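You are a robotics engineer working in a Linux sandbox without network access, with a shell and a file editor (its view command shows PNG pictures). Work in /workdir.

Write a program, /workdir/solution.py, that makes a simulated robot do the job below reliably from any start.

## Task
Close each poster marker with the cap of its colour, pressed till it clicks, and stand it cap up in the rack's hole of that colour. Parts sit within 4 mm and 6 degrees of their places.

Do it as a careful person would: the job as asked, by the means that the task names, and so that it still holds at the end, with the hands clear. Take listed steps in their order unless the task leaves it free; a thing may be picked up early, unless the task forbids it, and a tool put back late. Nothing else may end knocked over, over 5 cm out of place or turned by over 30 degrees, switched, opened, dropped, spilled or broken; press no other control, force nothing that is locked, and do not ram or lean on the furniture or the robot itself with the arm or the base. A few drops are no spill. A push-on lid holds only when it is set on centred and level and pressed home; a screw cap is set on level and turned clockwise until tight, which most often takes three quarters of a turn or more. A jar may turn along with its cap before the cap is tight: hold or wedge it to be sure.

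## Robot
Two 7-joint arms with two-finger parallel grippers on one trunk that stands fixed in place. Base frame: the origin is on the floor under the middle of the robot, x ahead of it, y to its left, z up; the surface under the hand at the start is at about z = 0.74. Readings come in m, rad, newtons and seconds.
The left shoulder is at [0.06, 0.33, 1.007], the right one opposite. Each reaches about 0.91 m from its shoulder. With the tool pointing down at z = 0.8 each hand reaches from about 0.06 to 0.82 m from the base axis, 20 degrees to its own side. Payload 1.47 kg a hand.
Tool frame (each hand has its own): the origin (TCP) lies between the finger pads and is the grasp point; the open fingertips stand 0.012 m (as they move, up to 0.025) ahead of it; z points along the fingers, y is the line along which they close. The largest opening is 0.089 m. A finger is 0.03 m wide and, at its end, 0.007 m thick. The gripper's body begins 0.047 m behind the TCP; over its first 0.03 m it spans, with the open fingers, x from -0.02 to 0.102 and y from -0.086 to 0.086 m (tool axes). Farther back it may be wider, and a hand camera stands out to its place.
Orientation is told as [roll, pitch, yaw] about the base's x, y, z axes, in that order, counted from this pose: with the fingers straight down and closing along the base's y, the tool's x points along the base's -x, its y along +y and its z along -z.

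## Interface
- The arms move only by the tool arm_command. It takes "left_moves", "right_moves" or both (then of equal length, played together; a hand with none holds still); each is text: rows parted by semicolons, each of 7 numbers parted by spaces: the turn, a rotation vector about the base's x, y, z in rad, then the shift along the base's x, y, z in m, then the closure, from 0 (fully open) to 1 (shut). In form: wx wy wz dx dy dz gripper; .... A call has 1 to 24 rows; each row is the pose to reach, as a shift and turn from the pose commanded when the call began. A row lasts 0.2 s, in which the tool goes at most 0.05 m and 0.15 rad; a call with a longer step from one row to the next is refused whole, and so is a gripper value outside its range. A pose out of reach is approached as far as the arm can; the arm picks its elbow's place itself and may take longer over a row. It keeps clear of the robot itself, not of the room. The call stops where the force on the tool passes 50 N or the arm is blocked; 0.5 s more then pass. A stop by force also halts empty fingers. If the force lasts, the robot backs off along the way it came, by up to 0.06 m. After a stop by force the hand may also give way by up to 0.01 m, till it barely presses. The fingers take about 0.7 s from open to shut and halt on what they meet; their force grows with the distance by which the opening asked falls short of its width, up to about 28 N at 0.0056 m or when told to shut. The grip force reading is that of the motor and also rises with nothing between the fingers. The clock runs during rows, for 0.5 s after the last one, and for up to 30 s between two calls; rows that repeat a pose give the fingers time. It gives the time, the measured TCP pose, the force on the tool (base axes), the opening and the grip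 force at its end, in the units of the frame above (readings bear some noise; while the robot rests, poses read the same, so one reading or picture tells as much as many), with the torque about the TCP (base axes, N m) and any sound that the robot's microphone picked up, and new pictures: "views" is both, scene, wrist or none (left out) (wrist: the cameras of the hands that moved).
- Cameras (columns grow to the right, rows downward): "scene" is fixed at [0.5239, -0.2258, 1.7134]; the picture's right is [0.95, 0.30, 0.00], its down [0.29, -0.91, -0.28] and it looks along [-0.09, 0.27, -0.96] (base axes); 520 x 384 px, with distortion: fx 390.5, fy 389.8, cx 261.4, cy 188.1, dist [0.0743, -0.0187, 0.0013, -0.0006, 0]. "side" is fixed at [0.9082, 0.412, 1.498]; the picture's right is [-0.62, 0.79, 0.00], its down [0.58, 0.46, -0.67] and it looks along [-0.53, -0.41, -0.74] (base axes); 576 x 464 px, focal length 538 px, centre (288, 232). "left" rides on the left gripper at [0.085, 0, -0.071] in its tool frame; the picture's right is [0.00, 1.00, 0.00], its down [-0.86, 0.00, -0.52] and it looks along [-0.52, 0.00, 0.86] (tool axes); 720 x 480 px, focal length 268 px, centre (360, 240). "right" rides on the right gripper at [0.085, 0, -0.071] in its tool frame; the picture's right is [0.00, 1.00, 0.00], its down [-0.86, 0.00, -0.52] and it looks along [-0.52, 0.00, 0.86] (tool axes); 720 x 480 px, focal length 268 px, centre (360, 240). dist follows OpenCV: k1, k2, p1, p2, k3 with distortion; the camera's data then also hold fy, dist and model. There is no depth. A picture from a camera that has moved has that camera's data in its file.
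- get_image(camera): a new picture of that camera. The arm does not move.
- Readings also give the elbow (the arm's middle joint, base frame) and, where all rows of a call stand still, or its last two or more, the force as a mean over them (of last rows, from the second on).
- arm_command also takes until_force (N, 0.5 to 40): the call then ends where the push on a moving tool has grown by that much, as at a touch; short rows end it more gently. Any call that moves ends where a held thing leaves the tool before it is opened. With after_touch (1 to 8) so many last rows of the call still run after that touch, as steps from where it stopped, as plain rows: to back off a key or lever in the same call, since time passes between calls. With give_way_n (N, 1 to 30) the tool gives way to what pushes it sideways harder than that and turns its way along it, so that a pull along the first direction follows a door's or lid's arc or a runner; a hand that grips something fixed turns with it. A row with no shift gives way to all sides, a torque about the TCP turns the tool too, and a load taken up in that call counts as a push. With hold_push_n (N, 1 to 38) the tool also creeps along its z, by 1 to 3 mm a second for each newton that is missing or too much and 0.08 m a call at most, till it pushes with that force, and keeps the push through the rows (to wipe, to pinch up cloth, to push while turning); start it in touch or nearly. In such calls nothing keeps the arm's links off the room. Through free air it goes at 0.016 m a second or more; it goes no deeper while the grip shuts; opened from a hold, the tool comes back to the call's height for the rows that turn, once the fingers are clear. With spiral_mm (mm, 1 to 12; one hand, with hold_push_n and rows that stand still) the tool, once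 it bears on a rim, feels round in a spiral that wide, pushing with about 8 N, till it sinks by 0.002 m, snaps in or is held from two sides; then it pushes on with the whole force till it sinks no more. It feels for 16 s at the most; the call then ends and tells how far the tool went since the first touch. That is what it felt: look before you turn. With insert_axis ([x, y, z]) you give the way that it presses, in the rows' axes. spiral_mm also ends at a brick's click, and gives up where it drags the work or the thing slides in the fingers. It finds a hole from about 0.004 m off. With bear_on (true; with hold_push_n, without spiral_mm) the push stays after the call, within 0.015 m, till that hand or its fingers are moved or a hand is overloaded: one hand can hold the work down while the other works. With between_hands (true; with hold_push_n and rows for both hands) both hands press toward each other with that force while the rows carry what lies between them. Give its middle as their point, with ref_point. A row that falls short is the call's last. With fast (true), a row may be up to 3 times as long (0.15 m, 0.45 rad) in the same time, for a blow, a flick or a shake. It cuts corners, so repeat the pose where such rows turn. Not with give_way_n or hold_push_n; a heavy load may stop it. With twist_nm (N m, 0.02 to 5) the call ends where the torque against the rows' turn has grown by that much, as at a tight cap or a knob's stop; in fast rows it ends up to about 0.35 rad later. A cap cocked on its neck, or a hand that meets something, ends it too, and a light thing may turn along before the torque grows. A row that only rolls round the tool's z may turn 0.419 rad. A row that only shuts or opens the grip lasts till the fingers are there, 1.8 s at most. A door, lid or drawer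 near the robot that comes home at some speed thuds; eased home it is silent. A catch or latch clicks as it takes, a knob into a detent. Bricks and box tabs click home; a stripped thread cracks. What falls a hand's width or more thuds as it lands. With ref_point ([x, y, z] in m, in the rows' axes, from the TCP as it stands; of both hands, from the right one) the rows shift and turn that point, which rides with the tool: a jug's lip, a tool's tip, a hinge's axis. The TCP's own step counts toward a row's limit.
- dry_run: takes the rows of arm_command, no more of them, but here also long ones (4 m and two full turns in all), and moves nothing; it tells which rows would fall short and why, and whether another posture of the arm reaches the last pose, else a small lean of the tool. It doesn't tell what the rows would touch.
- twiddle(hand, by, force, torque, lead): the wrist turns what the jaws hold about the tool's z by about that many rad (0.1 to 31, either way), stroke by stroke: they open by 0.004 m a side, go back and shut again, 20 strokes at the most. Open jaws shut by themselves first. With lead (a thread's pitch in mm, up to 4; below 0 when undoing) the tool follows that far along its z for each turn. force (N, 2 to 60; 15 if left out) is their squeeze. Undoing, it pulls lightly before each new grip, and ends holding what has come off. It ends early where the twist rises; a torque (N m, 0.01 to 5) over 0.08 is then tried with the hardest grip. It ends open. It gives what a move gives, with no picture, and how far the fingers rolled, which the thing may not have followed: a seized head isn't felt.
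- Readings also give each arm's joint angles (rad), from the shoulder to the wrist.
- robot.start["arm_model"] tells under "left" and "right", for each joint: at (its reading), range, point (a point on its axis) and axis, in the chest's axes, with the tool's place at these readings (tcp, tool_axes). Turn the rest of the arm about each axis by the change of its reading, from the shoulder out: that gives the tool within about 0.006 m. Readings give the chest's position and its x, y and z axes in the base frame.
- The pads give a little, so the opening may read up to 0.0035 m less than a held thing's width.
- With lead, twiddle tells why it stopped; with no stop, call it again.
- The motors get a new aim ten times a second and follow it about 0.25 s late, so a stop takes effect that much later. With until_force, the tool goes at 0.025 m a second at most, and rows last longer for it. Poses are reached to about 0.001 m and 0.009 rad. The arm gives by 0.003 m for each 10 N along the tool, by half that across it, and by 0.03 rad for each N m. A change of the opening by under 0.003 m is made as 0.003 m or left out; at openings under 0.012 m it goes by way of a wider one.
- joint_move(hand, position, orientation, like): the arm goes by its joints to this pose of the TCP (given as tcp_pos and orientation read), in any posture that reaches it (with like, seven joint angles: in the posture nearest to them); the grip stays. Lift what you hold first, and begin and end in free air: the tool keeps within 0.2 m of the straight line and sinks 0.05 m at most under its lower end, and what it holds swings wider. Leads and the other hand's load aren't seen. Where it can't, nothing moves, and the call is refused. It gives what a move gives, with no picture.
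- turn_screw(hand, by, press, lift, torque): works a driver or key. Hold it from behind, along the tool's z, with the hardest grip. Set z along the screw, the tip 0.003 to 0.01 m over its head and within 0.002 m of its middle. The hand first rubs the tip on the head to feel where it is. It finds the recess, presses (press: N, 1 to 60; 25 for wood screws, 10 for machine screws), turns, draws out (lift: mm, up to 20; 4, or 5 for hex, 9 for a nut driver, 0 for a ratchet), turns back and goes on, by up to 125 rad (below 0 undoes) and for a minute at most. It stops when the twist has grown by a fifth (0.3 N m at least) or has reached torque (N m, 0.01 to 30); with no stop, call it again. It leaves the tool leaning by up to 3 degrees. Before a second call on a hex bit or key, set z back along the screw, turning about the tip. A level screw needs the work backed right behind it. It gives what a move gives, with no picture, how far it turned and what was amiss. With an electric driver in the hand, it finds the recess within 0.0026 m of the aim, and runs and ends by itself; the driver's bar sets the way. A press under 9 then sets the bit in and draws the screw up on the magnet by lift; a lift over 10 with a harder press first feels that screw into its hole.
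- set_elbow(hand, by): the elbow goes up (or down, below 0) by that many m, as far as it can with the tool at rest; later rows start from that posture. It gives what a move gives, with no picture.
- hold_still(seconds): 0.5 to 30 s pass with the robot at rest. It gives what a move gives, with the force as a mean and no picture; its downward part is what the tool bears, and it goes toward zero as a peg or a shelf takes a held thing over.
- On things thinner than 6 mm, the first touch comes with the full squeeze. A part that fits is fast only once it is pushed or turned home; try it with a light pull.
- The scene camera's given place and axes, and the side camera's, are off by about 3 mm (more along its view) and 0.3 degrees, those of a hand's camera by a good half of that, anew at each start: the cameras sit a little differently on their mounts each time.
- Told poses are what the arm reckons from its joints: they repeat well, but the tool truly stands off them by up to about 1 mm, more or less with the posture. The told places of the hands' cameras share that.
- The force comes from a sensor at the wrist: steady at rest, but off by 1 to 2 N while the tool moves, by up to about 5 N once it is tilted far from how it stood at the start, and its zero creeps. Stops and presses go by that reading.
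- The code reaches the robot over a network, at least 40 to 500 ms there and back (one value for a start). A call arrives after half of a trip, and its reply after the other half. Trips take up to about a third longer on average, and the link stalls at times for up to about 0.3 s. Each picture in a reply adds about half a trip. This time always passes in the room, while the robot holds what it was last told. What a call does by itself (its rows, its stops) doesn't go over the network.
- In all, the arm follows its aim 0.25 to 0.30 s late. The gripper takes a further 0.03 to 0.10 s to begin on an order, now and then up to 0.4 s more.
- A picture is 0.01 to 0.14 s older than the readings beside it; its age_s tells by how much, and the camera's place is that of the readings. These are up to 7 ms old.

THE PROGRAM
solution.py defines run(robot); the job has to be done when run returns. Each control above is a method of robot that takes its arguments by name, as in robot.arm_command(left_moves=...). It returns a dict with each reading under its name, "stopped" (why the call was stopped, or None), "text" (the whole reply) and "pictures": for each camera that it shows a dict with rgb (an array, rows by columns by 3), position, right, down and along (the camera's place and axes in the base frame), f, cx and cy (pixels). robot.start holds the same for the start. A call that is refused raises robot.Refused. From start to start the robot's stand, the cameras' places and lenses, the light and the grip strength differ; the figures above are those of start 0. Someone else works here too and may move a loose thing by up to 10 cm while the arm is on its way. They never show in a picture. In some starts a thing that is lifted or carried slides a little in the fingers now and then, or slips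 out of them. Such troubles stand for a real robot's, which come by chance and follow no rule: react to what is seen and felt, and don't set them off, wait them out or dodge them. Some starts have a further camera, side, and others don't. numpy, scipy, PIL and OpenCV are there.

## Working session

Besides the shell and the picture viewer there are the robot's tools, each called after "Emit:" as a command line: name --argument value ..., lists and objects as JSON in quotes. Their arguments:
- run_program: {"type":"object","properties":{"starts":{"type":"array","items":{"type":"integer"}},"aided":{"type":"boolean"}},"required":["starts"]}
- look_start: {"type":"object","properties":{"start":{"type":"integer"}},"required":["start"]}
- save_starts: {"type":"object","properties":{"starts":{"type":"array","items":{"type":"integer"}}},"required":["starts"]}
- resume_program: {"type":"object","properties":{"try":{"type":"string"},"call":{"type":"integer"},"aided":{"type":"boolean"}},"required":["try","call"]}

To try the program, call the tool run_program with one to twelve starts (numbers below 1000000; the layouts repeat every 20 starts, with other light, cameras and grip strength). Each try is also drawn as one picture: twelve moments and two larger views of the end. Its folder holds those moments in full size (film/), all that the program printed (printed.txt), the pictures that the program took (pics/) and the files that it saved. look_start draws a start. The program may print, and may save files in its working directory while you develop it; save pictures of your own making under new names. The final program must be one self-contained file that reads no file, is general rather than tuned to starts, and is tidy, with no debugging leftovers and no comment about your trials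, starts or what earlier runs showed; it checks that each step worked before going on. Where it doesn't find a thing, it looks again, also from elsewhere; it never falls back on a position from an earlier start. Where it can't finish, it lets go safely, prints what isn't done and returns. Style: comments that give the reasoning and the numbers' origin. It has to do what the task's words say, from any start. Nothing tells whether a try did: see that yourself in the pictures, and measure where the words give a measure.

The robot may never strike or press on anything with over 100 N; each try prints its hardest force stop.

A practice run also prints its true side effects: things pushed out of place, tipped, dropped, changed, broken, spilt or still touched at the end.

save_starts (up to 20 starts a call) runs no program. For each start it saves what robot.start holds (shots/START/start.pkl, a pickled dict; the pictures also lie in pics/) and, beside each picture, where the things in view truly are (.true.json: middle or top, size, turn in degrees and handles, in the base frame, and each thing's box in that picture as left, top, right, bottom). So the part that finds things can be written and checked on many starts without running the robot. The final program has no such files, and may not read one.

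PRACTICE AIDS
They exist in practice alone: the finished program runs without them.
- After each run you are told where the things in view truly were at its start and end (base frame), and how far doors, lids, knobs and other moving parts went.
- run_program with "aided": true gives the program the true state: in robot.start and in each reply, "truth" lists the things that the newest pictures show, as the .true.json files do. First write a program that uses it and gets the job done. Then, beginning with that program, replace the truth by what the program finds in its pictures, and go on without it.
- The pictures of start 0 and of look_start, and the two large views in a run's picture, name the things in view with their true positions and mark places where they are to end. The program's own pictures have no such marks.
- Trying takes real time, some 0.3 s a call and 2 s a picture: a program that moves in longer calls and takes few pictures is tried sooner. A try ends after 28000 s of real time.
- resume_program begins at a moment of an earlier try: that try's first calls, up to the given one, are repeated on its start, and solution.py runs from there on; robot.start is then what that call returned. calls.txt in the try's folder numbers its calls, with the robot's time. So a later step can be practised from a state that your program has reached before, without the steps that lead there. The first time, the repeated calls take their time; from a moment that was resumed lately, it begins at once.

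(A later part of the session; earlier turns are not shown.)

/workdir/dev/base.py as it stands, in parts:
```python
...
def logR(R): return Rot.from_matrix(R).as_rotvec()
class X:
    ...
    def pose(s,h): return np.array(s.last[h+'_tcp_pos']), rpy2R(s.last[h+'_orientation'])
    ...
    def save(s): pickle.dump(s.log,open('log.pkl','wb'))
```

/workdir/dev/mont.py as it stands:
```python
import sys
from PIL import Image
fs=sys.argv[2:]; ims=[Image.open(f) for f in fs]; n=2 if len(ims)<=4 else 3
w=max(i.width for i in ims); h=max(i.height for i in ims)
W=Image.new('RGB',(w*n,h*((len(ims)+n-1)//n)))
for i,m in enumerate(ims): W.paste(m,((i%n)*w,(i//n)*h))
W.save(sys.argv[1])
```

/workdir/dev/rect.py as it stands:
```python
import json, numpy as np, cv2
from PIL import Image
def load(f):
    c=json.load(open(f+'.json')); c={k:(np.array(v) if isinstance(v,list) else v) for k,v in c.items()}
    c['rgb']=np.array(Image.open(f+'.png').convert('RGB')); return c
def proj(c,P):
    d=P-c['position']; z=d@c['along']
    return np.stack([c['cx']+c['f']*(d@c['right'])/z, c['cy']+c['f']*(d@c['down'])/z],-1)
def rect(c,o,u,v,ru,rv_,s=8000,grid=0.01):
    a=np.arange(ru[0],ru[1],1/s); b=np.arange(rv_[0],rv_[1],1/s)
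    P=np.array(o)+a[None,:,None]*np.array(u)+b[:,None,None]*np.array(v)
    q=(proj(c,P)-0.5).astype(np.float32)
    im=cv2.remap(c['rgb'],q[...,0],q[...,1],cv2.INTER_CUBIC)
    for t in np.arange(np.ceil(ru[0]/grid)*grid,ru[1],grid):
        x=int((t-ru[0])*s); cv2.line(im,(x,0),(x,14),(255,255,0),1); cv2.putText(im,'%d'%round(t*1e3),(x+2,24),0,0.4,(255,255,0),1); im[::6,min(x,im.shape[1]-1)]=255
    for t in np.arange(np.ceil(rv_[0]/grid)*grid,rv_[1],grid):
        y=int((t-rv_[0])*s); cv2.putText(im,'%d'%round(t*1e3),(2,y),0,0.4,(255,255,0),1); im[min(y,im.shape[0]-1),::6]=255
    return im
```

Emit:
run_program --starts '[1,2,3,4,5,6,7,8]' --aided true

```text
start 1: the program ran to its end; ended at 65 s after 44 calls; force stops 0; side effects: poster blue is still touched; poster blue/cap is still touched; picture: runs/007_start1/film.png
truly, at the start (base frame, m): red poster marker middle [0.644, -0.369, 0.757], turned 90.0 degrees; orange poster marker middle [0.644, 0.106, 0.757], turned 90.0 degrees; yellow poster marker middle [0.644, -0.269, 0.757], turned 90.0 degrees; green poster marker middle [0.644, 0.198, 0.757], turned 90.0 degrees; blue poster marker middle [0.644, 0.06, 0.757], turned 90.0 degrees; purple poster marker middle [0.626, -0.319, 0.757], turned 90.0 degrees; black poster marker middle [0.626, 0.152, 0.757], turned 90.0 degrees; red poster marker cap middle [0.59, -0.064, 0.766], turned 90.0 degrees; orange poster marker cap middle [0.645, -0.172, 0.766], turned 90.0 degrees; yellow poster marker cap middle [0.645, -0.028, 0.766], turned 90.0 degrees; green poster marker cap middle [0.59, -0.136, 0.766], turned 90.0 degrees; blue poster marker cap middle [0.59, -0.208, 0.766], turned 90.0 degrees; purple poster marker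 cap middle [0.59, 0.008, 0.766], turned 90.0 degrees; black poster marker cap middle [0.645, -0.1, 0.766], turned 90.0 degrees; marker work board middle [0.69, -0.1, 0.746], turned -90.0 degrees; marker rack middle [0.778, -0.1, 0.772], turned -90.0 degrees
truly, at the end (base frame, m): red poster marker middle [0.644, -0.369, 0.757], turned 90.0 degrees; orange poster marker middle [0.644, 0.106, 0.757], turned 90.0 degrees; yellow poster marker middle [0.644, -0.269, 0.757], turned 90.0 degrees; green poster marker middle [0.644, 0.198, 0.757], turned 90.0 degrees; blue poster marker middle [0.615, -0.073, 0.882], turned -4.0 degrees; purple poster marker middle [0.626, -0.319, 0.757], turned 90.0 degrees; black poster marker middle [0.626, 0.152, 0.757], turned 90.0 degrees; red poster marker cap middle [0.59, -0.064, 0.766], turned 90.0 degrees; orange poster marker cap middle [0.645, -0.172, 0.766], turned 90.0 degrees; yellow poster marker cap middle [0.645, -0.028, 0.766], turned 90.0 degrees; green poster marker cap middle [0.59, -0.136, 0.766], turned 90.0 degrees; blue poster marker cap middle [0.594, -0.113, 0.917], turned -1.0 degrees; purple poster marker cap middle [0.59, 0.008, 0.766], turned 90.0 degrees; black poster marker cap middle [0.645, -0.1, 0.766], turned 90.0 degrees; marker work board middle [0.69, -0.1, 0.746], turned -90.0 degrees; marker rack middle [0.778, -0.1, 0.772], turned -90.0 degrees

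start 2: the program ran to its end; ended at 44 s after 29 calls; force stops 0; side effects: poster blue/cap is still touched; picture: runs/007_start2/film.png
truly, at the start (base frame, m): red poster marker middle [0.644, -0.169, 0.757], turned 90.0 degrees; orange poster marker middle [0.644, 0.306, 0.757], turned 90.0 degrees; yellow poster marker middle [0.644, -0.069, 0.757], turned 90.0 degrees; green poster marker middle [0.644, 0.398, 0.757], turned 90.0 degrees; blue poster marker middle [0.644, 0.26, 0.757], turned 90.0 degrees; purple poster marker middle [0.626, -0.119, 0.757], turned 90.0 degrees; black poster marker middle [0.626, 0.352, 0.757], turned 90.0 degrees; red poster marker cap middle [0.59, 0.136, 0.766], turned 90.0 degrees; orange poster marker cap middle [0.645, 0.028, 0.766], turned 90.0 degrees; yellow poster marker cap middle [0.645, 0.172, 0.766], turned 90.0 degrees; green poster marker cap middle [0.59, 0.064, 0.766], turned 90.0 degrees; blue poster marker cap middle [0.59, -0.008, 0.766], turned 90.0 degrees; purple poster marker cap middle [0.59, 0.208, 0.766], turned 90.0 degrees; black poster marker cap middle [0.645, 0.1, 0.766], turned 90.0 degrees; marker work board middle [0.69, 0.1, 0.746], turned -90.0 degrees; marker rack middle [0.778, 0.1, 0.772], turned -90.0 degrees
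truly, at the end (base frame, m): red poster marker middle [0.644, -0.169, 0.757], turned 90.0 degrees; orange poster marker middle [0.644, 0.306, 0.757], turned 90.0 degrees; yellow poster marker middle [0.644, -0.069, 0.757], turned 90.0 degrees; green poster marker middle [0.644, 0.398, 0.757], turned 90.0 degrees; blue poster marker middle [0.644, 0.26, 0.757], turned 90.0 degrees; purple poster marker middle [0.626, -0.119, 0.757], turned 90.0 degrees; black poster marker middle [0.626, 0.352, 0.757], turned 90.0 degrees; red poster marker cap middle [0.59, 0.136, 0.766], turned 90.0 degrees; orange poster marker cap middle [0.645, 0.028, 0.766], turned 90.0 degrees; yellow poster marker cap middle [0.645, 0.172, 0.766], turned 90.0 degrees; green poster marker cap middle [0.59, 0.064, 0.766], turned 90.0 degrees; blue poster marker cap middle [0.584, 0.068, 0.927], turned 0.0 degrees; purple poster marker cap middle [0.59, 0.208, 0.766], turned 90.0 degrees; black poster marker cap middle [0.645, 0.1, 0.766], turned 90.0 degrees; marker work board middle [0.69, 0.1, 0.746], turned -90.0 degrees; marker rack middle [0.778, 0.1, 0.772], turned -90.0 degrees

start 3: the program ran to its end; ended at 71 s after 47 calls; force stops 0; side effects: poster blue is still touched; poster blue/cap is still touched; picture: runs/007_start3/film.png
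truly, at the start (base frame, m): red poster marker middle [0.594, -0.219, 0.757], turned 90.0 degrees; orange poster marker middle [0.594, 0.256, 0.757], turned 90.0 degrees; yellow poster marker middle [0.594, -0.119, 0.757], turned 90.0 degrees; green poster marker middle [0.594, 0.348, 0.757], turned 90.0 degrees; blue poster marker middle [0.594, 0.21, 0.757], turned 90.0 degrees; purple poster marker middle [0.576, -0.169, 0.757], turned 90.0 degrees; black poster marker middle [0.576, 0.302, 0.757], turned 90.0 degrees; red poster marker cap middle [0.54, 0.086, 0.766], turned 90.0 degrees; orange poster marker cap middle [0.595, -0.022, 0.766], turned 90.0 degrees; yellow poster marker cap middle [0.595, 0.122, 0.766], turned 90.0 degrees; green poster marker cap middle [0.54, 0.014, 0.766], turned 90.0 degrees; blue poster marker cap middle [0.54, -0.058, 0.766], turned 90.0 degrees; purple poster marker cap middle [0.54, 0.158, 0.766], turned 90.0 degrees; black poster marker cap middle [0.595, 0.05, 0.766], turned 90.0 degrees; marker work board middle [0.64, 0.05, 0.746], turned -90.0 degrees
truly, at the end (base frame, m): red poster marker middle [0.594, -0.219, 0.757], turned 90.0 degrees; orange poster marker middle [0.594, 0.256, 0.757], turned 90.0 degrees; yellow poster marker middle [0.594, -0.119, 0.757], turned 90.0 degrees; green poster marker middle [0.594, 0.348, 0.757], turned 90.0 degrees; blue poster marker middle [0.612, 0.084, 0.879], turned -7.0 degrees; purple poster marker middle [0.576, -0.169, 0.757], turned 90.0 degrees; black poster marker middle [0.576, 0.302, 0.757], turned 90.0 degrees; red poster marker cap middle [0.54, 0.086, 0.766], turned 90.0 degrees; orange poster marker cap middle [0.595, -0.022, 0.766], turned 90.0 degrees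; yellow poster marker cap middle [0.595, 0.122, 0.766], turned 90.0 degrees; green poster marker cap middle [0.54, 0.014, 0.766], turned 90.0 degrees; blue poster marker cap middle [0.592, 0.043, 0.914], turned 0.0 degrees; purple poster marker cap middle [0.54, 0.158, 0.766], turned 90.0 degrees; black poster marker cap middle [0.595, 0.05, 0.766], turned 90.0 degrees; marker work board middle [0.64, 0.05, 0.746], turned -90.0 degrees; marker rack middle [0.728, 0.05, 0.772], turned -90.0 degrees

start 4: the program ran to its end; ended at 64 s after 47 calls; force stops 0; side effects: poster blue is still touched; poster blue/cap is still touched; picture: runs/007_start4/film.png
truly, at the start (base frame, m): red poster marker middle [0.544, -0.319, 0.757], turned 90.0 degrees; orange poster marker middle [0.544, 0.156, 0.757], turned 90.0 degrees; yellow poster marker middle [0.544, -0.219, 0.757], turned 90.0 degrees; green poster marker middle [0.544, 0.248, 0.757], turned 90.0 degrees; blue poster marker middle [0.544, 0.11, 0.757], turned 90.0 degrees; purple poster marker middle [0.526, -0.269, 0.757], turned 90.0 degrees; black poster marker middle [0.526, 0.202, 0.757], turned 90.0 degrees; red poster marker cap middle [0.49, -0.014, 0.766], turned 90.0 degrees; orange poster marker cap middle [0.545, -0.122, 0.766], turned 90.0 degrees; yellow poster marker cap middle [0.545, 0.022, 0.766], turned 90.0 degrees; green poster marker cap middle [0.49, -0.086, 0.766], turned 90.0 degrees; blue poster marker cap middle [0.49, -0.158, 0.766], turned 90.0 degrees; purple poster marker cap middle [0.49, 0.058, 0.766], turned 90.0 degrees; black poster marker cap middle [0.545, -0.05, 0.766], turned 90.0 degrees; marker work board middle [0.59, -0.05, 0.746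], turned -90.0 degrees; marker rack middle [0.678, -0.05, 0.772], turned -90.0 degrees
truly, at the end (base frame, m): red poster marker middle [0.544, -0.319, 0.757], turned 90.0 degrees; orange poster marker middle [0.544, 0.156, 0.757], turned 90.0 degrees; yellow poster marker middle [0.544, -0.219, 0.757], turned 90.0 degrees; green poster marker middle [0.544, 0.248, 0.757], turned 90.0 degrees; blue poster marker middle [0.612, -0.021, 0.88], turned -5.0 degrees; purple poster marker middle [0.526, -0.269, 0.757], turned 90.0 degrees; black poster marker middle [0.526, 0.202, 0.757], turned 90.0 degrees; red poster marker cap middle [0.49, -0.014, 0.766], turned 90.0 degrees; orange poster marker cap middle [0.545, -0.122, 0.766], turned 90.0 degrees; yellow poster marker cap middle [0.545, 0.022, 0.766], turned 90.0 degrees; green poster marker cap middle [0.49, -0.086, 0.766], turned 90.0 degrees; blue poster marker cap middle [0.591, -0.061, 0.915], turned -1.0 degrees; purple poster marker cap middle [0.49, 0.058, 0.766], turned 90.0 degrees; black poster marker cap middle [0.545, -0.05, 0.766], turned 90.0 degrees; marker rack middle [0.678, -0.05, 0.772], turned -90.0 degrees; marker work board middle [0.59, -0.05, 0.746], turned -90.0 degrees

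start 5: the program ran to its end; ended at 64 s after 47 calls; force stops 0; side effects: poster blue is still touched; poster blue/cap is still touched; picture: runs/007_start5/film.png
truly, at the start (base frame, m): red poster marker middle [0.544, -0.219, 0.757], turned 90.0 degrees; orange poster marker middle [0.544, 0.256, 0.757], turned 90.0 degrees; yellow poster marker middle [0.544, -0.119, 0.757], turned 90.0 degrees; green poster marker middle [0.544, 0.348, 0.757], turned 90.0 degrees; blue poster marker middle [0.544, 0.21, 0.757], turned 90.0 degrees; purple poster marker middle [0.526, -0.169, 0.757], turned 90.0 degrees; black poster marker middle [0.526, 0.302, 0.757], turned 90.0 degrees; red poster marker cap middle [0.49, 0.086, 0.766], turned 90.0 degrees; orange poster marker cap middle [0.545, -0.022, 0.766], turned 90.0 degrees; yellow poster marker cap middle [0.545, 0.122, 0.766], turned 90.0 degrees; green poster marker cap middle [0.49, 0.014, 0.766], turned 90.0 degrees; blue poster marker cap middle [0.49, -0.058, 0.766], turned 90.0 degrees; purple poster marker cap middle [0.49, 0.158, 0.766], turned 90.0 degrees; black poster marker cap middle [0.545, 0.05, 0.766], turned 90.0 degrees; marker work board middle [0.59, 0.05, 0.746], turned -90.0 degrees; marker rack middle [0.678, 0.05, 0.772], turned -90.0 degrees
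truly, at the end (base frame, m): red poster marker middle [0.544, -0.219, 0.757], turned 90.0 degrees; orange poster marker middle [0.544, 0.256, 0.757], turned 90.0 degrees; yellow poster marker middle [0.544, -0.119, 0.757], turned 90.0 degrees; green poster marker middle [0.544, 0.348, 0.757], turned 90.0 degrees; blue poster marker middle [0.611, 0.084, 0.88], turned -5.0 degrees; purple poster marker middle [0.526, -0.169, 0.757], turned 90.0 degrees; black poster marker middle [0.526, 0.302, 0.757], turned 90.0 degrees; red poster marker cap middle [0.49, 0.086, 0.766], turned 90.0 degrees; orange poster marker cap middle [0.545, -0.022, 0.766], turned 90.0 degrees; yellow poster marker cap middle [0.545, 0.122, 0.766], turned 90.0 degrees; green poster marker cap middle [0.49, 0.014, 0.766], turned 90.0 degrees; blue poster marker cap middle [0.591, 0.044, 0.915], turned -10.0 degrees; purple poster marker cap middle [0.49, 0.158, 0.766], turned 90.0 degrees; black poster marker cap middle [0.545, 0.05, 0.766], turned 90.0 degrees; marker rack middle [0.678, 0.05, 0.772], turned -90.0 degrees; marker work board middle [0.59, 0.05, 0.746], turned -90.0 degrees

start 6: the program ran to its end; ended at 69 s after 47 calls; force stops 0; side effects: poster blue is still touched; poster blue/cap is still touched; picture: runs/007_start6/film.png
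truly, at the start (base frame, m): red poster marker middle [0.644, -0.219, 0.757], turned 90.0 degrees; orange poster marker middle [0.644, 0.256, 0.757], turned 90.0 degrees; yellow poster marker middle [0.644, -0.119, 0.757], turned 90.0 degrees; green poster marker middle [0.644, 0.348, 0.757], turned 90.0 degrees; blue poster marker middle [0.644, 0.21, 0.757], turned 90.0 degrees; purple poster marker middle [0.626, -0.169, 0.757], turned 90.0 degrees; black poster marker middle [0.626, 0.302, 0.757], turned 90.0 degrees; red poster marker cap middle [0.59, 0.086, 0.766], turned 90.0 degrees; orange poster marker cap middle [0.645, -0.022, 0.766], turned 90.0 degrees; yellow poster marker cap middle [0.645, 0.122, 0.766], turned 90.0 degrees; green poster marker cap middle [0.59, 0.014, 0.766], turned 90.0 degrees; blue poster marker cap middle [0.59, -0.058, 0.766], turned 90.0 degrees; purple poster marker cap middle [0.59, 0.158, 0.766], turned 90.0 degrees; black poster marker cap middle [0.645, 0.05, 0.766], turned 90.0 degrees
truly, at the end (base frame, m): red poster marker middle [0.644, -0.219, 0.757], turned 90.0 degrees; orange poster marker middle [0.644, 0.256, 0.757], turned 90.0 degrees; yellow poster marker middle [0.644, -0.119, 0.757], turned 90.0 degrees; green poster marker middle [0.644, 0.348, 0.757], turned 90.0 degrees; blue poster marker middle [0.61, 0.082, 0.88], turned -4.0 degrees; purple poster marker middle [0.626, -0.169, 0.757], turned 90.0 degrees; black poster marker middle [0.626, 0.302, 0.757], turned 90.0 degrees; red poster marker cap middle [0.59, 0.086, 0.766], turned 90.0 degrees; orange poster marker cap middle [0.645, -0.022, 0.766], turned 90.0 degrees; yellow poster marker cap middle [0.645, 0.122, 0.766], turned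 90.0 degrees; green poster marker cap middle [0.59, 0.014, 0.766], turned 90.0 degrees; blue poster marker cap middle [0.59, 0.042, 0.915], turned 0.0 degrees; purple poster marker cap middle [0.59, 0.158, 0.766], turned 90.0 degrees; black poster marker cap middle [0.645, 0.05, 0.766], turned 90.0 degrees; marker work board middle [0.69, 0.05, 0.746], turned -90.0 degrees; marker rack middle [0.778, 0.05, 0.772], turned -90.0 degrees

start 7: the program ran to its end; ended at 63 s after 47 calls; force stops 0; side effects: poster blue is still touched; poster blue/cap is still touched; picture: runs/007_start7/film.png
truly, at the start (base frame, m): red poster marker middle [0.544, -0.269, 0.757], turned 90.0 degrees; orange poster marker middle [0.544, 0.206, 0.757], turned 90.0 degrees; yellow poster marker middle [0.544, -0.169, 0.757], turned 90.0 degrees; green poster marker middle [0.544, 0.298, 0.757], turned 90.0 degrees; blue poster marker middle [0.544, 0.16, 0.757], turned 90.0 degrees; purple poster marker middle [0.526, -0.219, 0.757], turned 90.0 degrees; black poster marker middle [0.526, 0.252, 0.757], turned 90.0 degrees; red poster marker cap middle [0.49, 0.036, 0.766], turned 90.0 degrees; orange poster marker cap middle [0.545, -0.072, 0.766], turned 90.0 degrees; yellow poster marker cap middle [0.545, 0.072, 0.766], turned 90.0 degrees; green poster marker cap middle [0.49, -0.036, 0.766], turned 90.0 degrees; blue poster marker cap middle [0.49, -0.108, 0.766], turned 90.0 degrees; purple poster marker cap middle [0.49, 0.108, 0.766], turned 90.0 degrees; black poster marker cap middle [0.545, 0.0, 0.766], turned 90.0 degrees; marker work board middle [0.59, 0.0, 0.746], turned -90.0 degrees; marker rack middle [0.678, 0.0, 0.772], turned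 -90.0 degrees
truly, at the end (base frame, m): red poster marker middle [0.544, -0.269, 0.757], turned 90.0 degrees; orange poster marker middle [0.544, 0.206, 0.757], turned 90.0 degrees; yellow poster marker middle [0.544, -0.169, 0.757], turned 90.0 degrees; green poster marker middle [0.544, 0.298, 0.757], turned 90.0 degrees; blue poster marker middle [0.614, 0.03, 0.873], turned -4.0 degrees; purple poster marker middle [0.526, -0.219, 0.757], turned 90.0 degrees; black poster marker middle [0.526, 0.252, 0.757], turned 90.0 degrees; red poster marker cap middle [0.49, 0.036, 0.766], turned 90.0 degrees; orange poster marker cap middle [0.545, -0.072, 0.766], turned 90.0 degrees; yellow poster marker cap middle [0.545, 0.072, 0.766], turned 90.0 degrees; green poster marker cap middle [0.49, -0.036, 0.766], turned 90.0 degrees; blue poster marker cap middle [0.594, -0.01, 0.908], turned 19.0 degrees; purple poster marker cap middle [0.49, 0.108, 0.766], turned 90.0 degrees; black poster marker cap middle [0.545, 0.0, 0.766], turned 90.0 degrees; marker rack middle [0.678, 0.0, 0.772], turned -90.0 degrees; marker work board middle [0.59, 0.0, 0.746], turned -90.0 degrees

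start 8: the program ran to its end; ended at 58 s after 47 calls; force stops 0; side effects: poster blue is still touched; poster blue/cap is still touched; picture: runs/007_start8/film.png
truly, at the start (base frame, m): red poster marker middle [0.644, -0.369, 0.757], turned 90.0 degrees; orange poster marker middle [0.644, 0.106, 0.757], turned 90.0 degrees; yellow poster marker middle [0.644, -0.269, 0.757], turned 90.0 degrees; green poster marker middle [0.644, 0.198, 0.757], turned 90.0 degrees; blue poster marker middle [0.644, 0.06, 0.757], turned 90.0 degrees; purple poster marker middle [0.626, -0.319, 0.757], turned 90.0 degrees; black poster marker middle [0.626, 0.152, 0.757], turned 90.0 degrees; red poster marker cap middle [0.59, -0.064, 0.766], turned 90.0 degrees; orange poster marker cap middle [0.645, -0.172, 0.766], turned 90.0 degrees; yellow poster marker cap middle [0.645, -0.028, 0.766], turned 90.0 degrees; green poster marker cap middle [0.59, -0.136, 0.766], turned 90.0 degrees; blue poster marker cap middle [0.59, -0.208, 0.766], turned 90.0 degrees; purple poster marker cap middle [0.59, 0.008, 0.766], turned 90.0 degrees; black poster marker cap middle [0.645, -0.1, 0.766], turned 90.0 degrees; marker work board middle [0.69, -0.1, 0.746], turned -90.0 degrees; marker rack middle [0.778, -0.1, 0.772], turned -90.0 degrees
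truly, at the end (base frame, m): red poster marker middle [0.644, -0.369, 0.757], turned 90.0 degrees; orange poster marker middle [0.644, 0.106, 0.757], turned 90.0 degrees; yellow poster marker middle [0.644, -0.269, 0.757], turned 90.0 degrees; green poster marker middle [0.644, 0.198, 0.757], turned 90.0 degrees; blue poster marker middle [0.613, -0.071, 0.879], turned -4.0 degrees; purple poster marker middle [0.626, -0.319, 0.757], turned 90.0 degrees; black poster marker middle [0.626, 0.152, 0.757], turned 90.0 degrees; red poster marker cap middle [0.59, -0.064, 0.766], turned 90.0 degrees; orange poster marker cap middle [0.645, -0.172, 0.766], turned 90.0 degrees; yellow poster marker cap middle [0.645, -0.028, 0.766], turned 90.0 degrees; green poster marker cap middle [0.59, -0.136, 0.766], turned 90.0 degrees; blue poster marker cap middle [0.593, -0.111, 0.914], turned -1.0 degrees; purple poster marker cap middle [0.59, 0.008, 0.766], turned 90.0 degrees; black poster marker cap middle [0.645, -0.1, 0.766], turned 90.0 degrees; marker work board middle [0.69, -0.1, 0.746], turned -90.0 degrees; marker rack middle [0.778, -0.1, 0.772], turned -90.0 degrees
```

```bash
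cd /workdir; for s in 1 2 3 4 5 6 7 8; do echo == $s; f=runs/007_start$s/notes.txt; grep MOVED $f; grep -E " (f|g|k|l|o) " $f | cut -c1-90 | grep -E "f left|o left|k right|o right"; grep PRESS $f | awk '{gsub(/[\[\]]/," "); printf "%s/%s%s ", $2,$5,($9=="None"?"":"*"$9)}'; echo; done; head -12 runs/007_start2/notes.txt; cat runs/007_start2/printed.txt; grep PRESS runs/007_start4/notes.txt | head -9
```

```text
== 1
  12.4 f left [14.3 -0.6 18.1] 90.0 90 0.0156 28.4 None None
  21.6 k right [-0.4  0.  14.3] 90.0 0 0.018 28.1 None None
  47.1 o left [13.5 -0.8 18. ] -3.0 52 0.0156 28.3 None None
  47.1 o right [ 0.9  0.2 13.8] 0.0 52 0.018 27.7 None None
4.1/0.1 5.7/0.3 7.9/0.0 10.7/0.5 13./-0.2 14.3/-1.1*snap 16.5/-1.2 17.9/-0.8 20.1/-0.9 22.5/-1.0 24.6/-1.0 26.2/-1.2 22.6/-10.3 
== 2
  8.8 f left [ -37.2 -130.2  180.5] 90.0 90 0.0 22.8 None None
  18.9 k right [ 0.  -0.  15.3] 90.0 0 0.018 28.2 None None
  43.3 o left [190.9 167.9 191. ] 90.0 90 0.0 22.7 None None
  43.3 o right [ 0.  -0.5 15.1] 0.0 52 0.018 28.2 None None

== 3
  11.4 f left [13.8 -0.4 18.1] 90.0 90 0.0161 27.9 None None
  21.8 k right [ 0.2 -0.6 14.2] 90.0 0 0.0179 28.2 None None
  48.4 o left [13.2 -0.7 18.1] -6.0 52 0.0156 28.1 None None
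  48.4 o right [ 0.1 -0.  13.8] 0.0 52 0.0179 27.7 None None
4.1/0.6 6.5/0.7 9.7/0.2 11.5/0.1 12.9/0.4 15.3/0.3 16.3/-0.6*snap 18.2/-0.6 19.6/-0.6 21.6/-0.7 23.6/-0.7 25.2/-0.7 26.4/-1.4 25./-5.8 24./-5.6 24.5/-5.9 
== 4
  10.6 f left [14.3 -0.1 17.9] 90.0 90 0.0156 28.1 None None
  19.6 k right [ 0.3  0.2 13.9] 90.0 0 0.018 27.9 None None
  43.6 o left [13.8 -0.7 17.9] -4.0 52 0.0156 27.7 None None
  43.6 o right [ 1.1 -0.6 14.3] 0.0 52 0.018 27.5 None None
4.1/0.7 6.1/0.7 8.3/0.6 10.8/0.5 12.7/0.8 13.8/0.4 15.3/-0.3*snap 17.3/-0.2 18.6/-0.5 20.1/-0.6 21.8/-0.3 23.4/-0.5 24.8/-0.5 26.4/-0.8 23.5/-7.9 21.5/-8.2 
== 5
  10.7 f left [14.2 -0.4 18.1] 90.0 90 0.0156 28.3 None None
  19.3 k right [ 0.3 -1.4 14. ] 90.0 0 0.018 28.6 None None
  43.5 o left [14.   0.2 17.3] -6.0 52 0.0156 27.0 None None
  43.5 o right [-0.5 -0.2 12.8] -10.0 52 0.0176 27.9 None None
4.2/0.4 6.5/0.2 9.2/0.4 11.5/0.3 13.9/0.2 14.8/-0.7*snap 16.6/-0.6 17.8/-0.8 19.7/-0.6 21.4/-1.0 23.5/-1.1 24.6/-0.7 26.7/-0.9 29.2/-1.0 31./-1.2 32.9/-0.9 
== 6
  11.0 f left [14.2 -0.5 17.9] 90.0 90 0.0161 27.8 None None
  19.9 k right [ 1.1 -0.2 14. ] 90.0 0 0.018 28.0 None None
  48.1 o left [12.8  0.2 18.5] -4.0 52 0.0155 28.0 None None
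  48.1 o right [ 1.8 -0.1 14.2] 0.0 53 0.018 28.7 None None
3.6/0.8 6.3/0.4 8.5/0.5 11.1/0.4 12.4/0.4 14.5/0.4 16.7/0.4 18.3/0.3 19.8/0.1 21.5/0.1 23.7/0.5 24.7/-0.6*snap 25.9/-0.9 26.9/-1.2 27.6/-1.5 25.8/-6.8 
== 7
  10.1 f left [14.   0.5 18.3] 90.0 90 0.0156 28.0 None None
  18.4 k right [ 0.5  0.  14.7] 90.0 0 0.0179 27.4 None None
  43.7 o left [13.7  0.  19. ] -4.0 52 0.0156 27.9 None None
  43.7 o right [ 1.  -0.1 14.3] 19.0 53 0.0173 27.9 None None
3.4/1.0 6.9/1.0 8.9/1.0 10.5/1.0 12.4/0.8 14.2/0.8 16.4/0.7 17.7/0.7 20./0.6 20.7/-0.3*snap 20.6/-0.3 20.9/-0.3 21.6/-0.5 -0.4/-0.4 5.2/-0.4 8.4/-0.3 
== 8
  9.8 f left [14.6 -0.2 17.9] 90.0 90 0.0156 27.7 None None
  18.0 k right [ 0.7  0.7 13.7] 90.0 0 0.018 27.7 None None
  40.0 o left [14.6 -0.2 18.2] -4.0 52 0.0156 28.0 None None
  40.0 o right [ 0.1 -0.2 14.4] 0.0 53 0.018 27.6 None None
5.5/1.2 7.5/1.7 10.9/1.6 12.5/1.6 14.9/1.2 16.9/1.1 18.1/0.3*snap 19.1/0.3 20.6/0.2 22./0.2 23.5/0.2 25.4/-0.0 27./-0.3 24.2/-7.2 22.7/-7.1 21.5/-7.2 
  8.8 f left [ -37.2 -130.2  180.5] 90.0 90 0.0 22.8 None None
  10.1 g left [ -37.9 -132.7  290.3] 90.0 90 0.0 22.8 None None
  13.1 h left [ -38.5 -132.1  290.1] 90.0 90 0.0 22.2 None None
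  14.3 i left [ -38.7 -132.1  290.1] 90.0 90 0.0 22.9 None None
  15.2 i left [ -38.8 -132.   290.1] 90.0 90 0.0 23.1 None None
  16.8 j left [ -38.7 -131.9  290.1] 90.0 90 0.0 22.4 None None
  18.9 k left [ -38.6 -132.   290.1] 90.0 90 0.0 22.6 None None
  18.9 k right [ 0.  -0.  15.3] 90.0 0 0.018 28.2 None None
  20.3 l left [ -38.8 -132.   290.1] 90.0 90 0.0 23.0 None None
  20.3 l right [ 0.2  0.  14.9] 90.0 0 0.018 27.4 None None
  23.6 m left [ -38.6 -132.   290.1] 90.0 90 0.0 22.9 None None
  23.6 m right [ 0.4  0.7 15.2] 0.0 52 0.018 28.0 None None
PRESS [ 4.1  1.9 -0.4] 0.7 [ 0.1 -0.2  0.1] None
PRESS [ 6.1  1.2 -1.3] 0.7 [-0.  -0.  -0.3] None
PRESS [ 8.3  1.1 -1.6] 0.6 [-0.2  0.4 -0.4] None
PRESS [10.8  1.8 -2.4] 0.5 [ 0.2 -0.   0.3] None
PRESS [12.7  0.8 -0.9] 0.8 [ 0.1  0.1 -0.1] None
PRESS [13.8  0.3 -0.7] 0.4 [-0.3  0.2 -0.1] None
PRESS [15.3  1.4 -2.2] -0.3 [ 0.3 -0.   0. ] snap
PRESS [17.3  0.5 -2. ] -0.2 [ 0.1  0.2 -0.2] None
PRESS [18.6  1.  -1.9] -0.5 [-0.1  0.2 -0.1] None
```

```bash
cd /workdir; grep PRESS runs/007_start7/notes.txt | tail -8; tail -2 runs/007_start7/notes.txt; python3 - <<'EOF'
import pickle
L=pickle.load(open('runs/007_start2/log.pkl','rb'))
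for r in L[:4]:
    print([l for l in r['text'].split('\n') if not l.startswith('right') and 'chest' not in l and 'moment' not in l and 'ft_' not in l and 'grip' not in l])
d=pickle.load(open('shots/2/start.pkl','rb')); print(d['left_joint angles'])
for s in range(20):
    d=pickle.load(open(f'shots/{s}/start.pkl','rb')); print(d['left_joint angles'][6],d['right_joint angles'][6],end=' | ')
EOF
```

```text
PRESS [20.   0.9 -1.2] 0.6 [0.1 0.3 0.1] None
PRESS [20.7  0.9 -0.8] -0.3 [0.1 0.2 0.2] snap
PRESS [20.6  0.8  0.3] -0.3 [-0.4  0.1  0. ] None
PRESS [20.9  0.9  0.1] -0.3 [-0.3  0.2 -0.2] None
PRESS [21.6  1.7  0.5] -0.5 [ 0.1 -0.2 -0.3] None
PRESS [-0.4  0.2 -1. ] -0.4 [-0.2  0.2 -0.3] None
PRESS [ 5.2  1.6 -1.2] -0.4 [ 0.1 -0.  -0.4] None
PRESS [ 8.4  1.7 -1.6] -0.3 [-0.1  0.  -0.1] None
  63.0 end left [13.5  0.4 18.5] -4.0 52 0.0161 28.0 None None
  63.0 end right [ 0.1 -0.3 14.6] 19.0 52 0.0173 27.8 None None
['time: 2.8', 'left hand out of reach, approached as far as the arm can: row 7 (row 7: joint 7 at its end (1 is at the shoulder); short by 0.019 m and 0.105 rad)', "left joints allow a turn about the tool's z of: [6.109, 0.0]"]
['time: 4.5', 'left hand out of reach, approached as far as the arm can: row 1 (row 1: joint 7 at its end (1 is at the shoulder); short by 0.005 m and 0.122 rad)', "left joints allow a turn about the tool's z of: [6.109, 0.0]"]
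['time: 5.5', 'left hand out of reach, approached as far as the arm can: row 1 (row 1: joint 7 at its end (1 is at the shoulder); short by 0.025 m and 0.0 rad)', "left joints allow a turn about the tool's z of: [6.109, 0.0]"]
['time: 6.4', 'left hand out of reach, approached as far as the arm can: row 1 (row 1: joint 7 at its end (1 is at the shoulder); short by 0.004 m and 0.0 rad)', "left joints allow a turn about the tool's z of: [6.109, 0.0]"]
[-0.674, -0.457, 0.412, 2.229, 0.183, 1.337, 2.8]
-2.742 -2.463 | -2.695 -2.375 | 2.8 -2.508 | -2.433 -2.47 | -2.421 -2.423 | -2.585 -2.524 | -2.794 -2.45 | -2.442 -2.567 | -2.423 -2.433 | -2.34 -2.609 | -2.777 -2.623 | -2.681 -2.473 | -2.763 -2.532 | -2.334 -2.604 | -2.672 -2.597 | -2.651 -2.445 | -2.494 -2.55 | -2.405 -2.457 | -2.704 -2.452 | -2.665 -2.464 | 
```

```bash
cd /workdir; cat > dev/e6.py <<'EOF'
def txt(rows): return '; '.join(' '.join('%.5f'%v for v in r) for r in rows)
def run(robot):
    x=X(robot); x.g={'left':1,'right':1}
    pC,RC=x.pose('right'); pM,RM=x.pose('left'); a=-RC[:,2]
    def ex(): return [l[:250] for l in x.last['text'].split('\n') if not any(k in l for k in ('tcp_pos','orientation','ft_force','moment','opening','grip_force','joint angles','elbow','chest','time:','mean force'))]
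    for k in range(6):
        dF=2.5; p,R=x.pose('left'); q,S=x.pose('right'); f=np.array(x.last['right_ft_force']); f=f-a*(f@a)
        wM=logR(RM@R.T)+RM[:,1]*0.0025*dF; dM=a*(a@(pM-p))+a*0.00087*dF
        wC=logR(RC@S.T); dC=f*0.0005-a*0.0004*dF
        x.last=robot.arm_command(left_moves=txt([np.r_[wM*f,dM*f,1] for f in (1,1)]),right_moves=txt([np.r_[wC*f,dC*f,1] for f in (1,1)]))
        print((RM.T@np.array(x.last['right_ft_force'])).round(1),x.last['left_joint angles'],ex())
EOF
cat dev/base.py dev/kin.py dev/e6.py > solution.py
```

```text
(no output)
```

Emit:
resume_program --try "runs/007_start7" --call 39

```text
start 7: the program ran to its end; ended at 62 s after 6 calls; force stops 0; side effects: poster blue is still touched; poster blue/cap is still touched; picture: runs/008_start7/film.png
truly, at the start (base frame, m): red poster marker middle [0.544, -0.269, 0.757], turned 90.0 degrees; orange poster marker middle [0.544, 0.206, 0.757], turned 90.0 degrees; yellow poster marker middle [0.544, -0.169, 0.757], turned 90.0 degrees; green poster marker middle [0.544, 0.298, 0.757], turned 90.0 degrees; blue poster marker middle [0.544, 0.16, 0.757], turned 90.0 degrees; purple poster marker middle [0.526, -0.219, 0.757], turned 90.0 degrees; black poster marker middle [0.526, 0.252, 0.757], turned 90.0 degrees; red poster marker cap middle [0.49, 0.036, 0.766], turned 90.0 degrees; orange poster marker cap middle [0.545, -0.072, 0.766], turned 90.0 degrees; yellow poster marker cap middle [0.545, 0.072, 0.766], turned 90.0 degrees; green poster marker cap middle [0.49, -0.036, 0.766], turned 90.0 degrees; blue poster marker cap middle [0.49, -0.108, 0.766], turned 90.0 degrees; purple poster marker cap middle [0.49, 0.108, 0.766], turned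 90.0 degrees; black poster marker cap middle [0.545, 0.0, 0.766], turned 90.0 degrees; marker work board middle [0.59, 0.0, 0.746], turned -90.0 degrees; marker rack middle [0.678, 0.0, 0.772], turned -90.0 degrees
truly, at the end (base frame, m): red poster marker middle [0.544, -0.269, 0.757], turned 90.0 degrees; orange poster marker middle [0.544, 0.206, 0.757], turned 90.0 degrees; yellow poster marker middle [0.544, -0.169, 0.757], turned 90.0 degrees; green poster marker middle [0.544, 0.298, 0.757], turned 90.0 degrees; blue poster marker middle [0.614, 0.029, 0.872], turned -3.0 degrees; purple poster marker middle [0.526, -0.219, 0.757], turned 90.0 degrees; black poster marker middle [0.526, 0.252, 0.757], turned 90.0 degrees; red poster marker cap middle [0.49, 0.036, 0.766], turned 90.0 degrees; orange poster marker cap middle [0.545, -0.072, 0.766], turned 90.0 degrees; yellow poster marker cap middle [0.545, 0.072, 0.766], turned 90.0 degrees; green poster marker cap middle [0.49, -0.036, 0.766], turned 90.0 degrees; blue poster marker cap middle [0.594, -0.011, 0.907], turned 20.0 degrees; purple poster marker cap middle [0.49, 0.108, 0.766], turned 90.0 degrees; black poster marker cap middle [0.545, 0.0, 0.766], turned 90.0 degrees; marker rack middle [0.678, 0.0, 0.772], turned -90.0 degrees; marker work board middle [0.59, 0.0, 0.746], turned -90.0 degrees
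[20.8  1.3 -0.6] [2.307, -1.124, -1.927, 2.059, -1.107, 0.159, -0.902] ["left joints allow a turn about the tool's z of: [2.269, -5.76]", "right joints allow a turn about the tool's z of: [4.189, -1.92]", 'heard: snap']
[21.1  1.1  0.2] [2.309, -1.121, -1.934, 2.063, -1.108, 0.147, -0.895] ["left joints allow a turn about the tool's z of: [2.269, -5.76]", "right joints allow a turn about the tool's z of: [4.189, -1.92]"]
[21.4  1.9  0. ] [2.311, -1.119, -1.936, 2.063, -1.107, 0.147, -0.892] ["left joints allow a turn about the tool's z of: [2.269, -5.76]", "right joints allow a turn about the tool's z of: [4.189, -1.92]"]
[21.2  1.9  0.4] [2.309, -1.124, -1.937, 2.063, -1.11, 0.147, -0.899] ["left joints allow a turn about the tool's z of: [2.269, -5.76]", "right joints allow a turn about the tool's z of: [4.189, -1.92]"]
[-0.6  0.2 -0.9] [2.309, -1.129, -1.943, 2.065, -1.112, 0.145, -0.897] ["left joints allow a turn about the tool's z of: [2.269, -5.76]", "right joints allow a turn about the tool's z of: [4.189, -1.92]", 'stops so far: 1', 'stopped in row 2 (left hand): the arm was blocked; the commanded pose is now the measured one']
[ 5.9  1.  -1.3] [2.318, -1.11, -1.95, 2.065, -1.119, 0.129, -0.874] ["left joints allow a turn about the tool's z of: [2.269, -5.76]", "right joints allow a turn about the tool's z of: [4.189, -1.92]", 'stops so far: 1']
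```

```bash
cd /workdir
cat > dev/cstat.py <<'EOF'
import sys,glob,json,pickle; sys.path.insert(0,'dev')
from rect import *
import matplotlib; matplotlib.use('Agg'); import matplotlib.pyplot as plt
EOF
python3 -c "import matplotlib" 2>&1; cat > dev/cstat.py <<'EOF'
import sys,glob,json,pickle; sys.path.insert(0,'dev')
from rect import *
np.set_printoptions(precision=2,suppress=True,linewidth=200)
cols=['red','orange','yellow','green','blue','purple','black']; order=['black','purple','blue','green','yellow','orange','red']
S={}
def add(k,c,P):
    u=proj(c,np.array(P,float))
    if 3<u[0]<716 and 3<u[1]<275: S.setdefault(k,[]).append(c['rgb'][int(u[1]),int(u[0])].astype(float))
for s in range(20):
    T={}
    for f in glob.glob(f'shots/{s}/pics/*.true.json'):
        for t in json.load(open(f))['things']: T[t['name']]=np.array(t['centre'])
    B=T['black poster marker cap']+[0.045,0,0]
    fs=[f'shots/{s}/pics/000_left',f'shots/{s}/pics/000_right']
    for f in fs:
        c=load(f)
        for k in cols:
            add(k,c,T[k+' poster marker cap']); sg=-1 if k in('purple','black') else 1
            add(k,c,T[k+' poster marker']+[-0.045*sg,0,0]); add('white',c,T[k+' poster marker']+[-0.018*sg,0,0])
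            add('dot '+k,c,[B[0]+0.072,B[1]+0.038*(order.index(k)-3),0.795])
            add('hole',c,[B[0]+0.096,B[1]+0.038*(order.index(k)-3),0.795])
            add('rack',c,[B[0]+0.08,B[1]+0.038*(order.index(k)-2.6),0.795])
            add('board',c,[B[0]-0.135,B[1]+0.08*(order.index(k)-3),0.749]); add('board',c,[B[0]+0.015,B[1]+0.04*(order.index(k)-3),0.749])
            add('table',c,[B[0]-0.1+0.03*order.index(k),B[1]+0.37,0.74]); add('table',c,[B[0]-0.1+0.03*order.index(k),B[1]-0.37,0.74])
for k,v in S.items():
    v=np.array(v); h=cv2.cvtColor((v/255).astype(np.float32)[None],cv2.COLOR_RGB2HSV)[0]
    if 'red' in k: h[:,0]=(h[:,0]+180)%360-180
    print('%-11s'%k,len(v),'H',np.percentile(h[:,0],[2,10,50,90,98]).round(),'S',np.percentile(h[:,1],[2,10,50,90,98]),'V',np.percentile(h[:,2],[2,10,50,90,98]))
EOF
python3 dev/cstat.py; python3 dev/mont.py a.png shots/{2,5,9,11,14,17}/pics/000_right.png; python3 -c "
from PIL import Image
Image.open('a.png').resize((1620,720)).save('a.png')"
```

```text
Traceback (most recent call last):
  File "<string>", line 1, in <module>
    import matplotlib
ModuleNotFoundError: No module named 'matplotlib'
red         71 H [-5. -3.  0.  2.  2.] S [0.54 0.58 0.71 0.81 0.84] V [0.35 0.4  0.63 0.91 0.99]
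white       203 H [  0.  60. 202. 220. 336.] S [0.   0.02 0.1  0.22 0.31] V [0.58 0.77 0.95 1.   1.  ]
board       401 H [171. 180. 191. 198. 200.] S [0.17 0.21 0.28 0.33 0.37] V [0.22 0.28 0.4  0.52 0.58]
orange      64 H [24. 25. 27. 29. 31.] S [0.54 0.63 0.75 0.9  0.94] V [0.39 0.51 0.75 0.97 1.  ]
table       265 H [27. 28. 32. 35. 37.] S [0.16 0.24 0.33 0.38 0.41] V [0.37 0.43 0.57 0.69 0.78]
yellow      64 H [49. 52. 55. 59. 60.] S [0.47 0.56 0.77 0.93 0.95] V [0.37 0.45 0.75 0.97 1.  ]
green       76 H [141. 142. 146. 148. 152.] S [0.56 0.59 0.71 0.88 0.96] V [0.25 0.3  0.52 0.68 0.79]
blue        76 H [225. 226. 227. 228. 229.] S [0.63 0.66 0.77 0.89 0.91] V [0.43 0.49 0.78 0.96 1.  ]
purple      63 H [250. 254. 257. 261. 263.] S [0.45 0.53 0.64 0.72 0.79] V [0.35 0.4  0.6  0.87 0.99]
black       51 H [191. 200. 210. 218. 228.] S [0.07 0.15 0.25 0.46 0.6 ] V [0.06 0.08 0.2  0.36 0.47]
```

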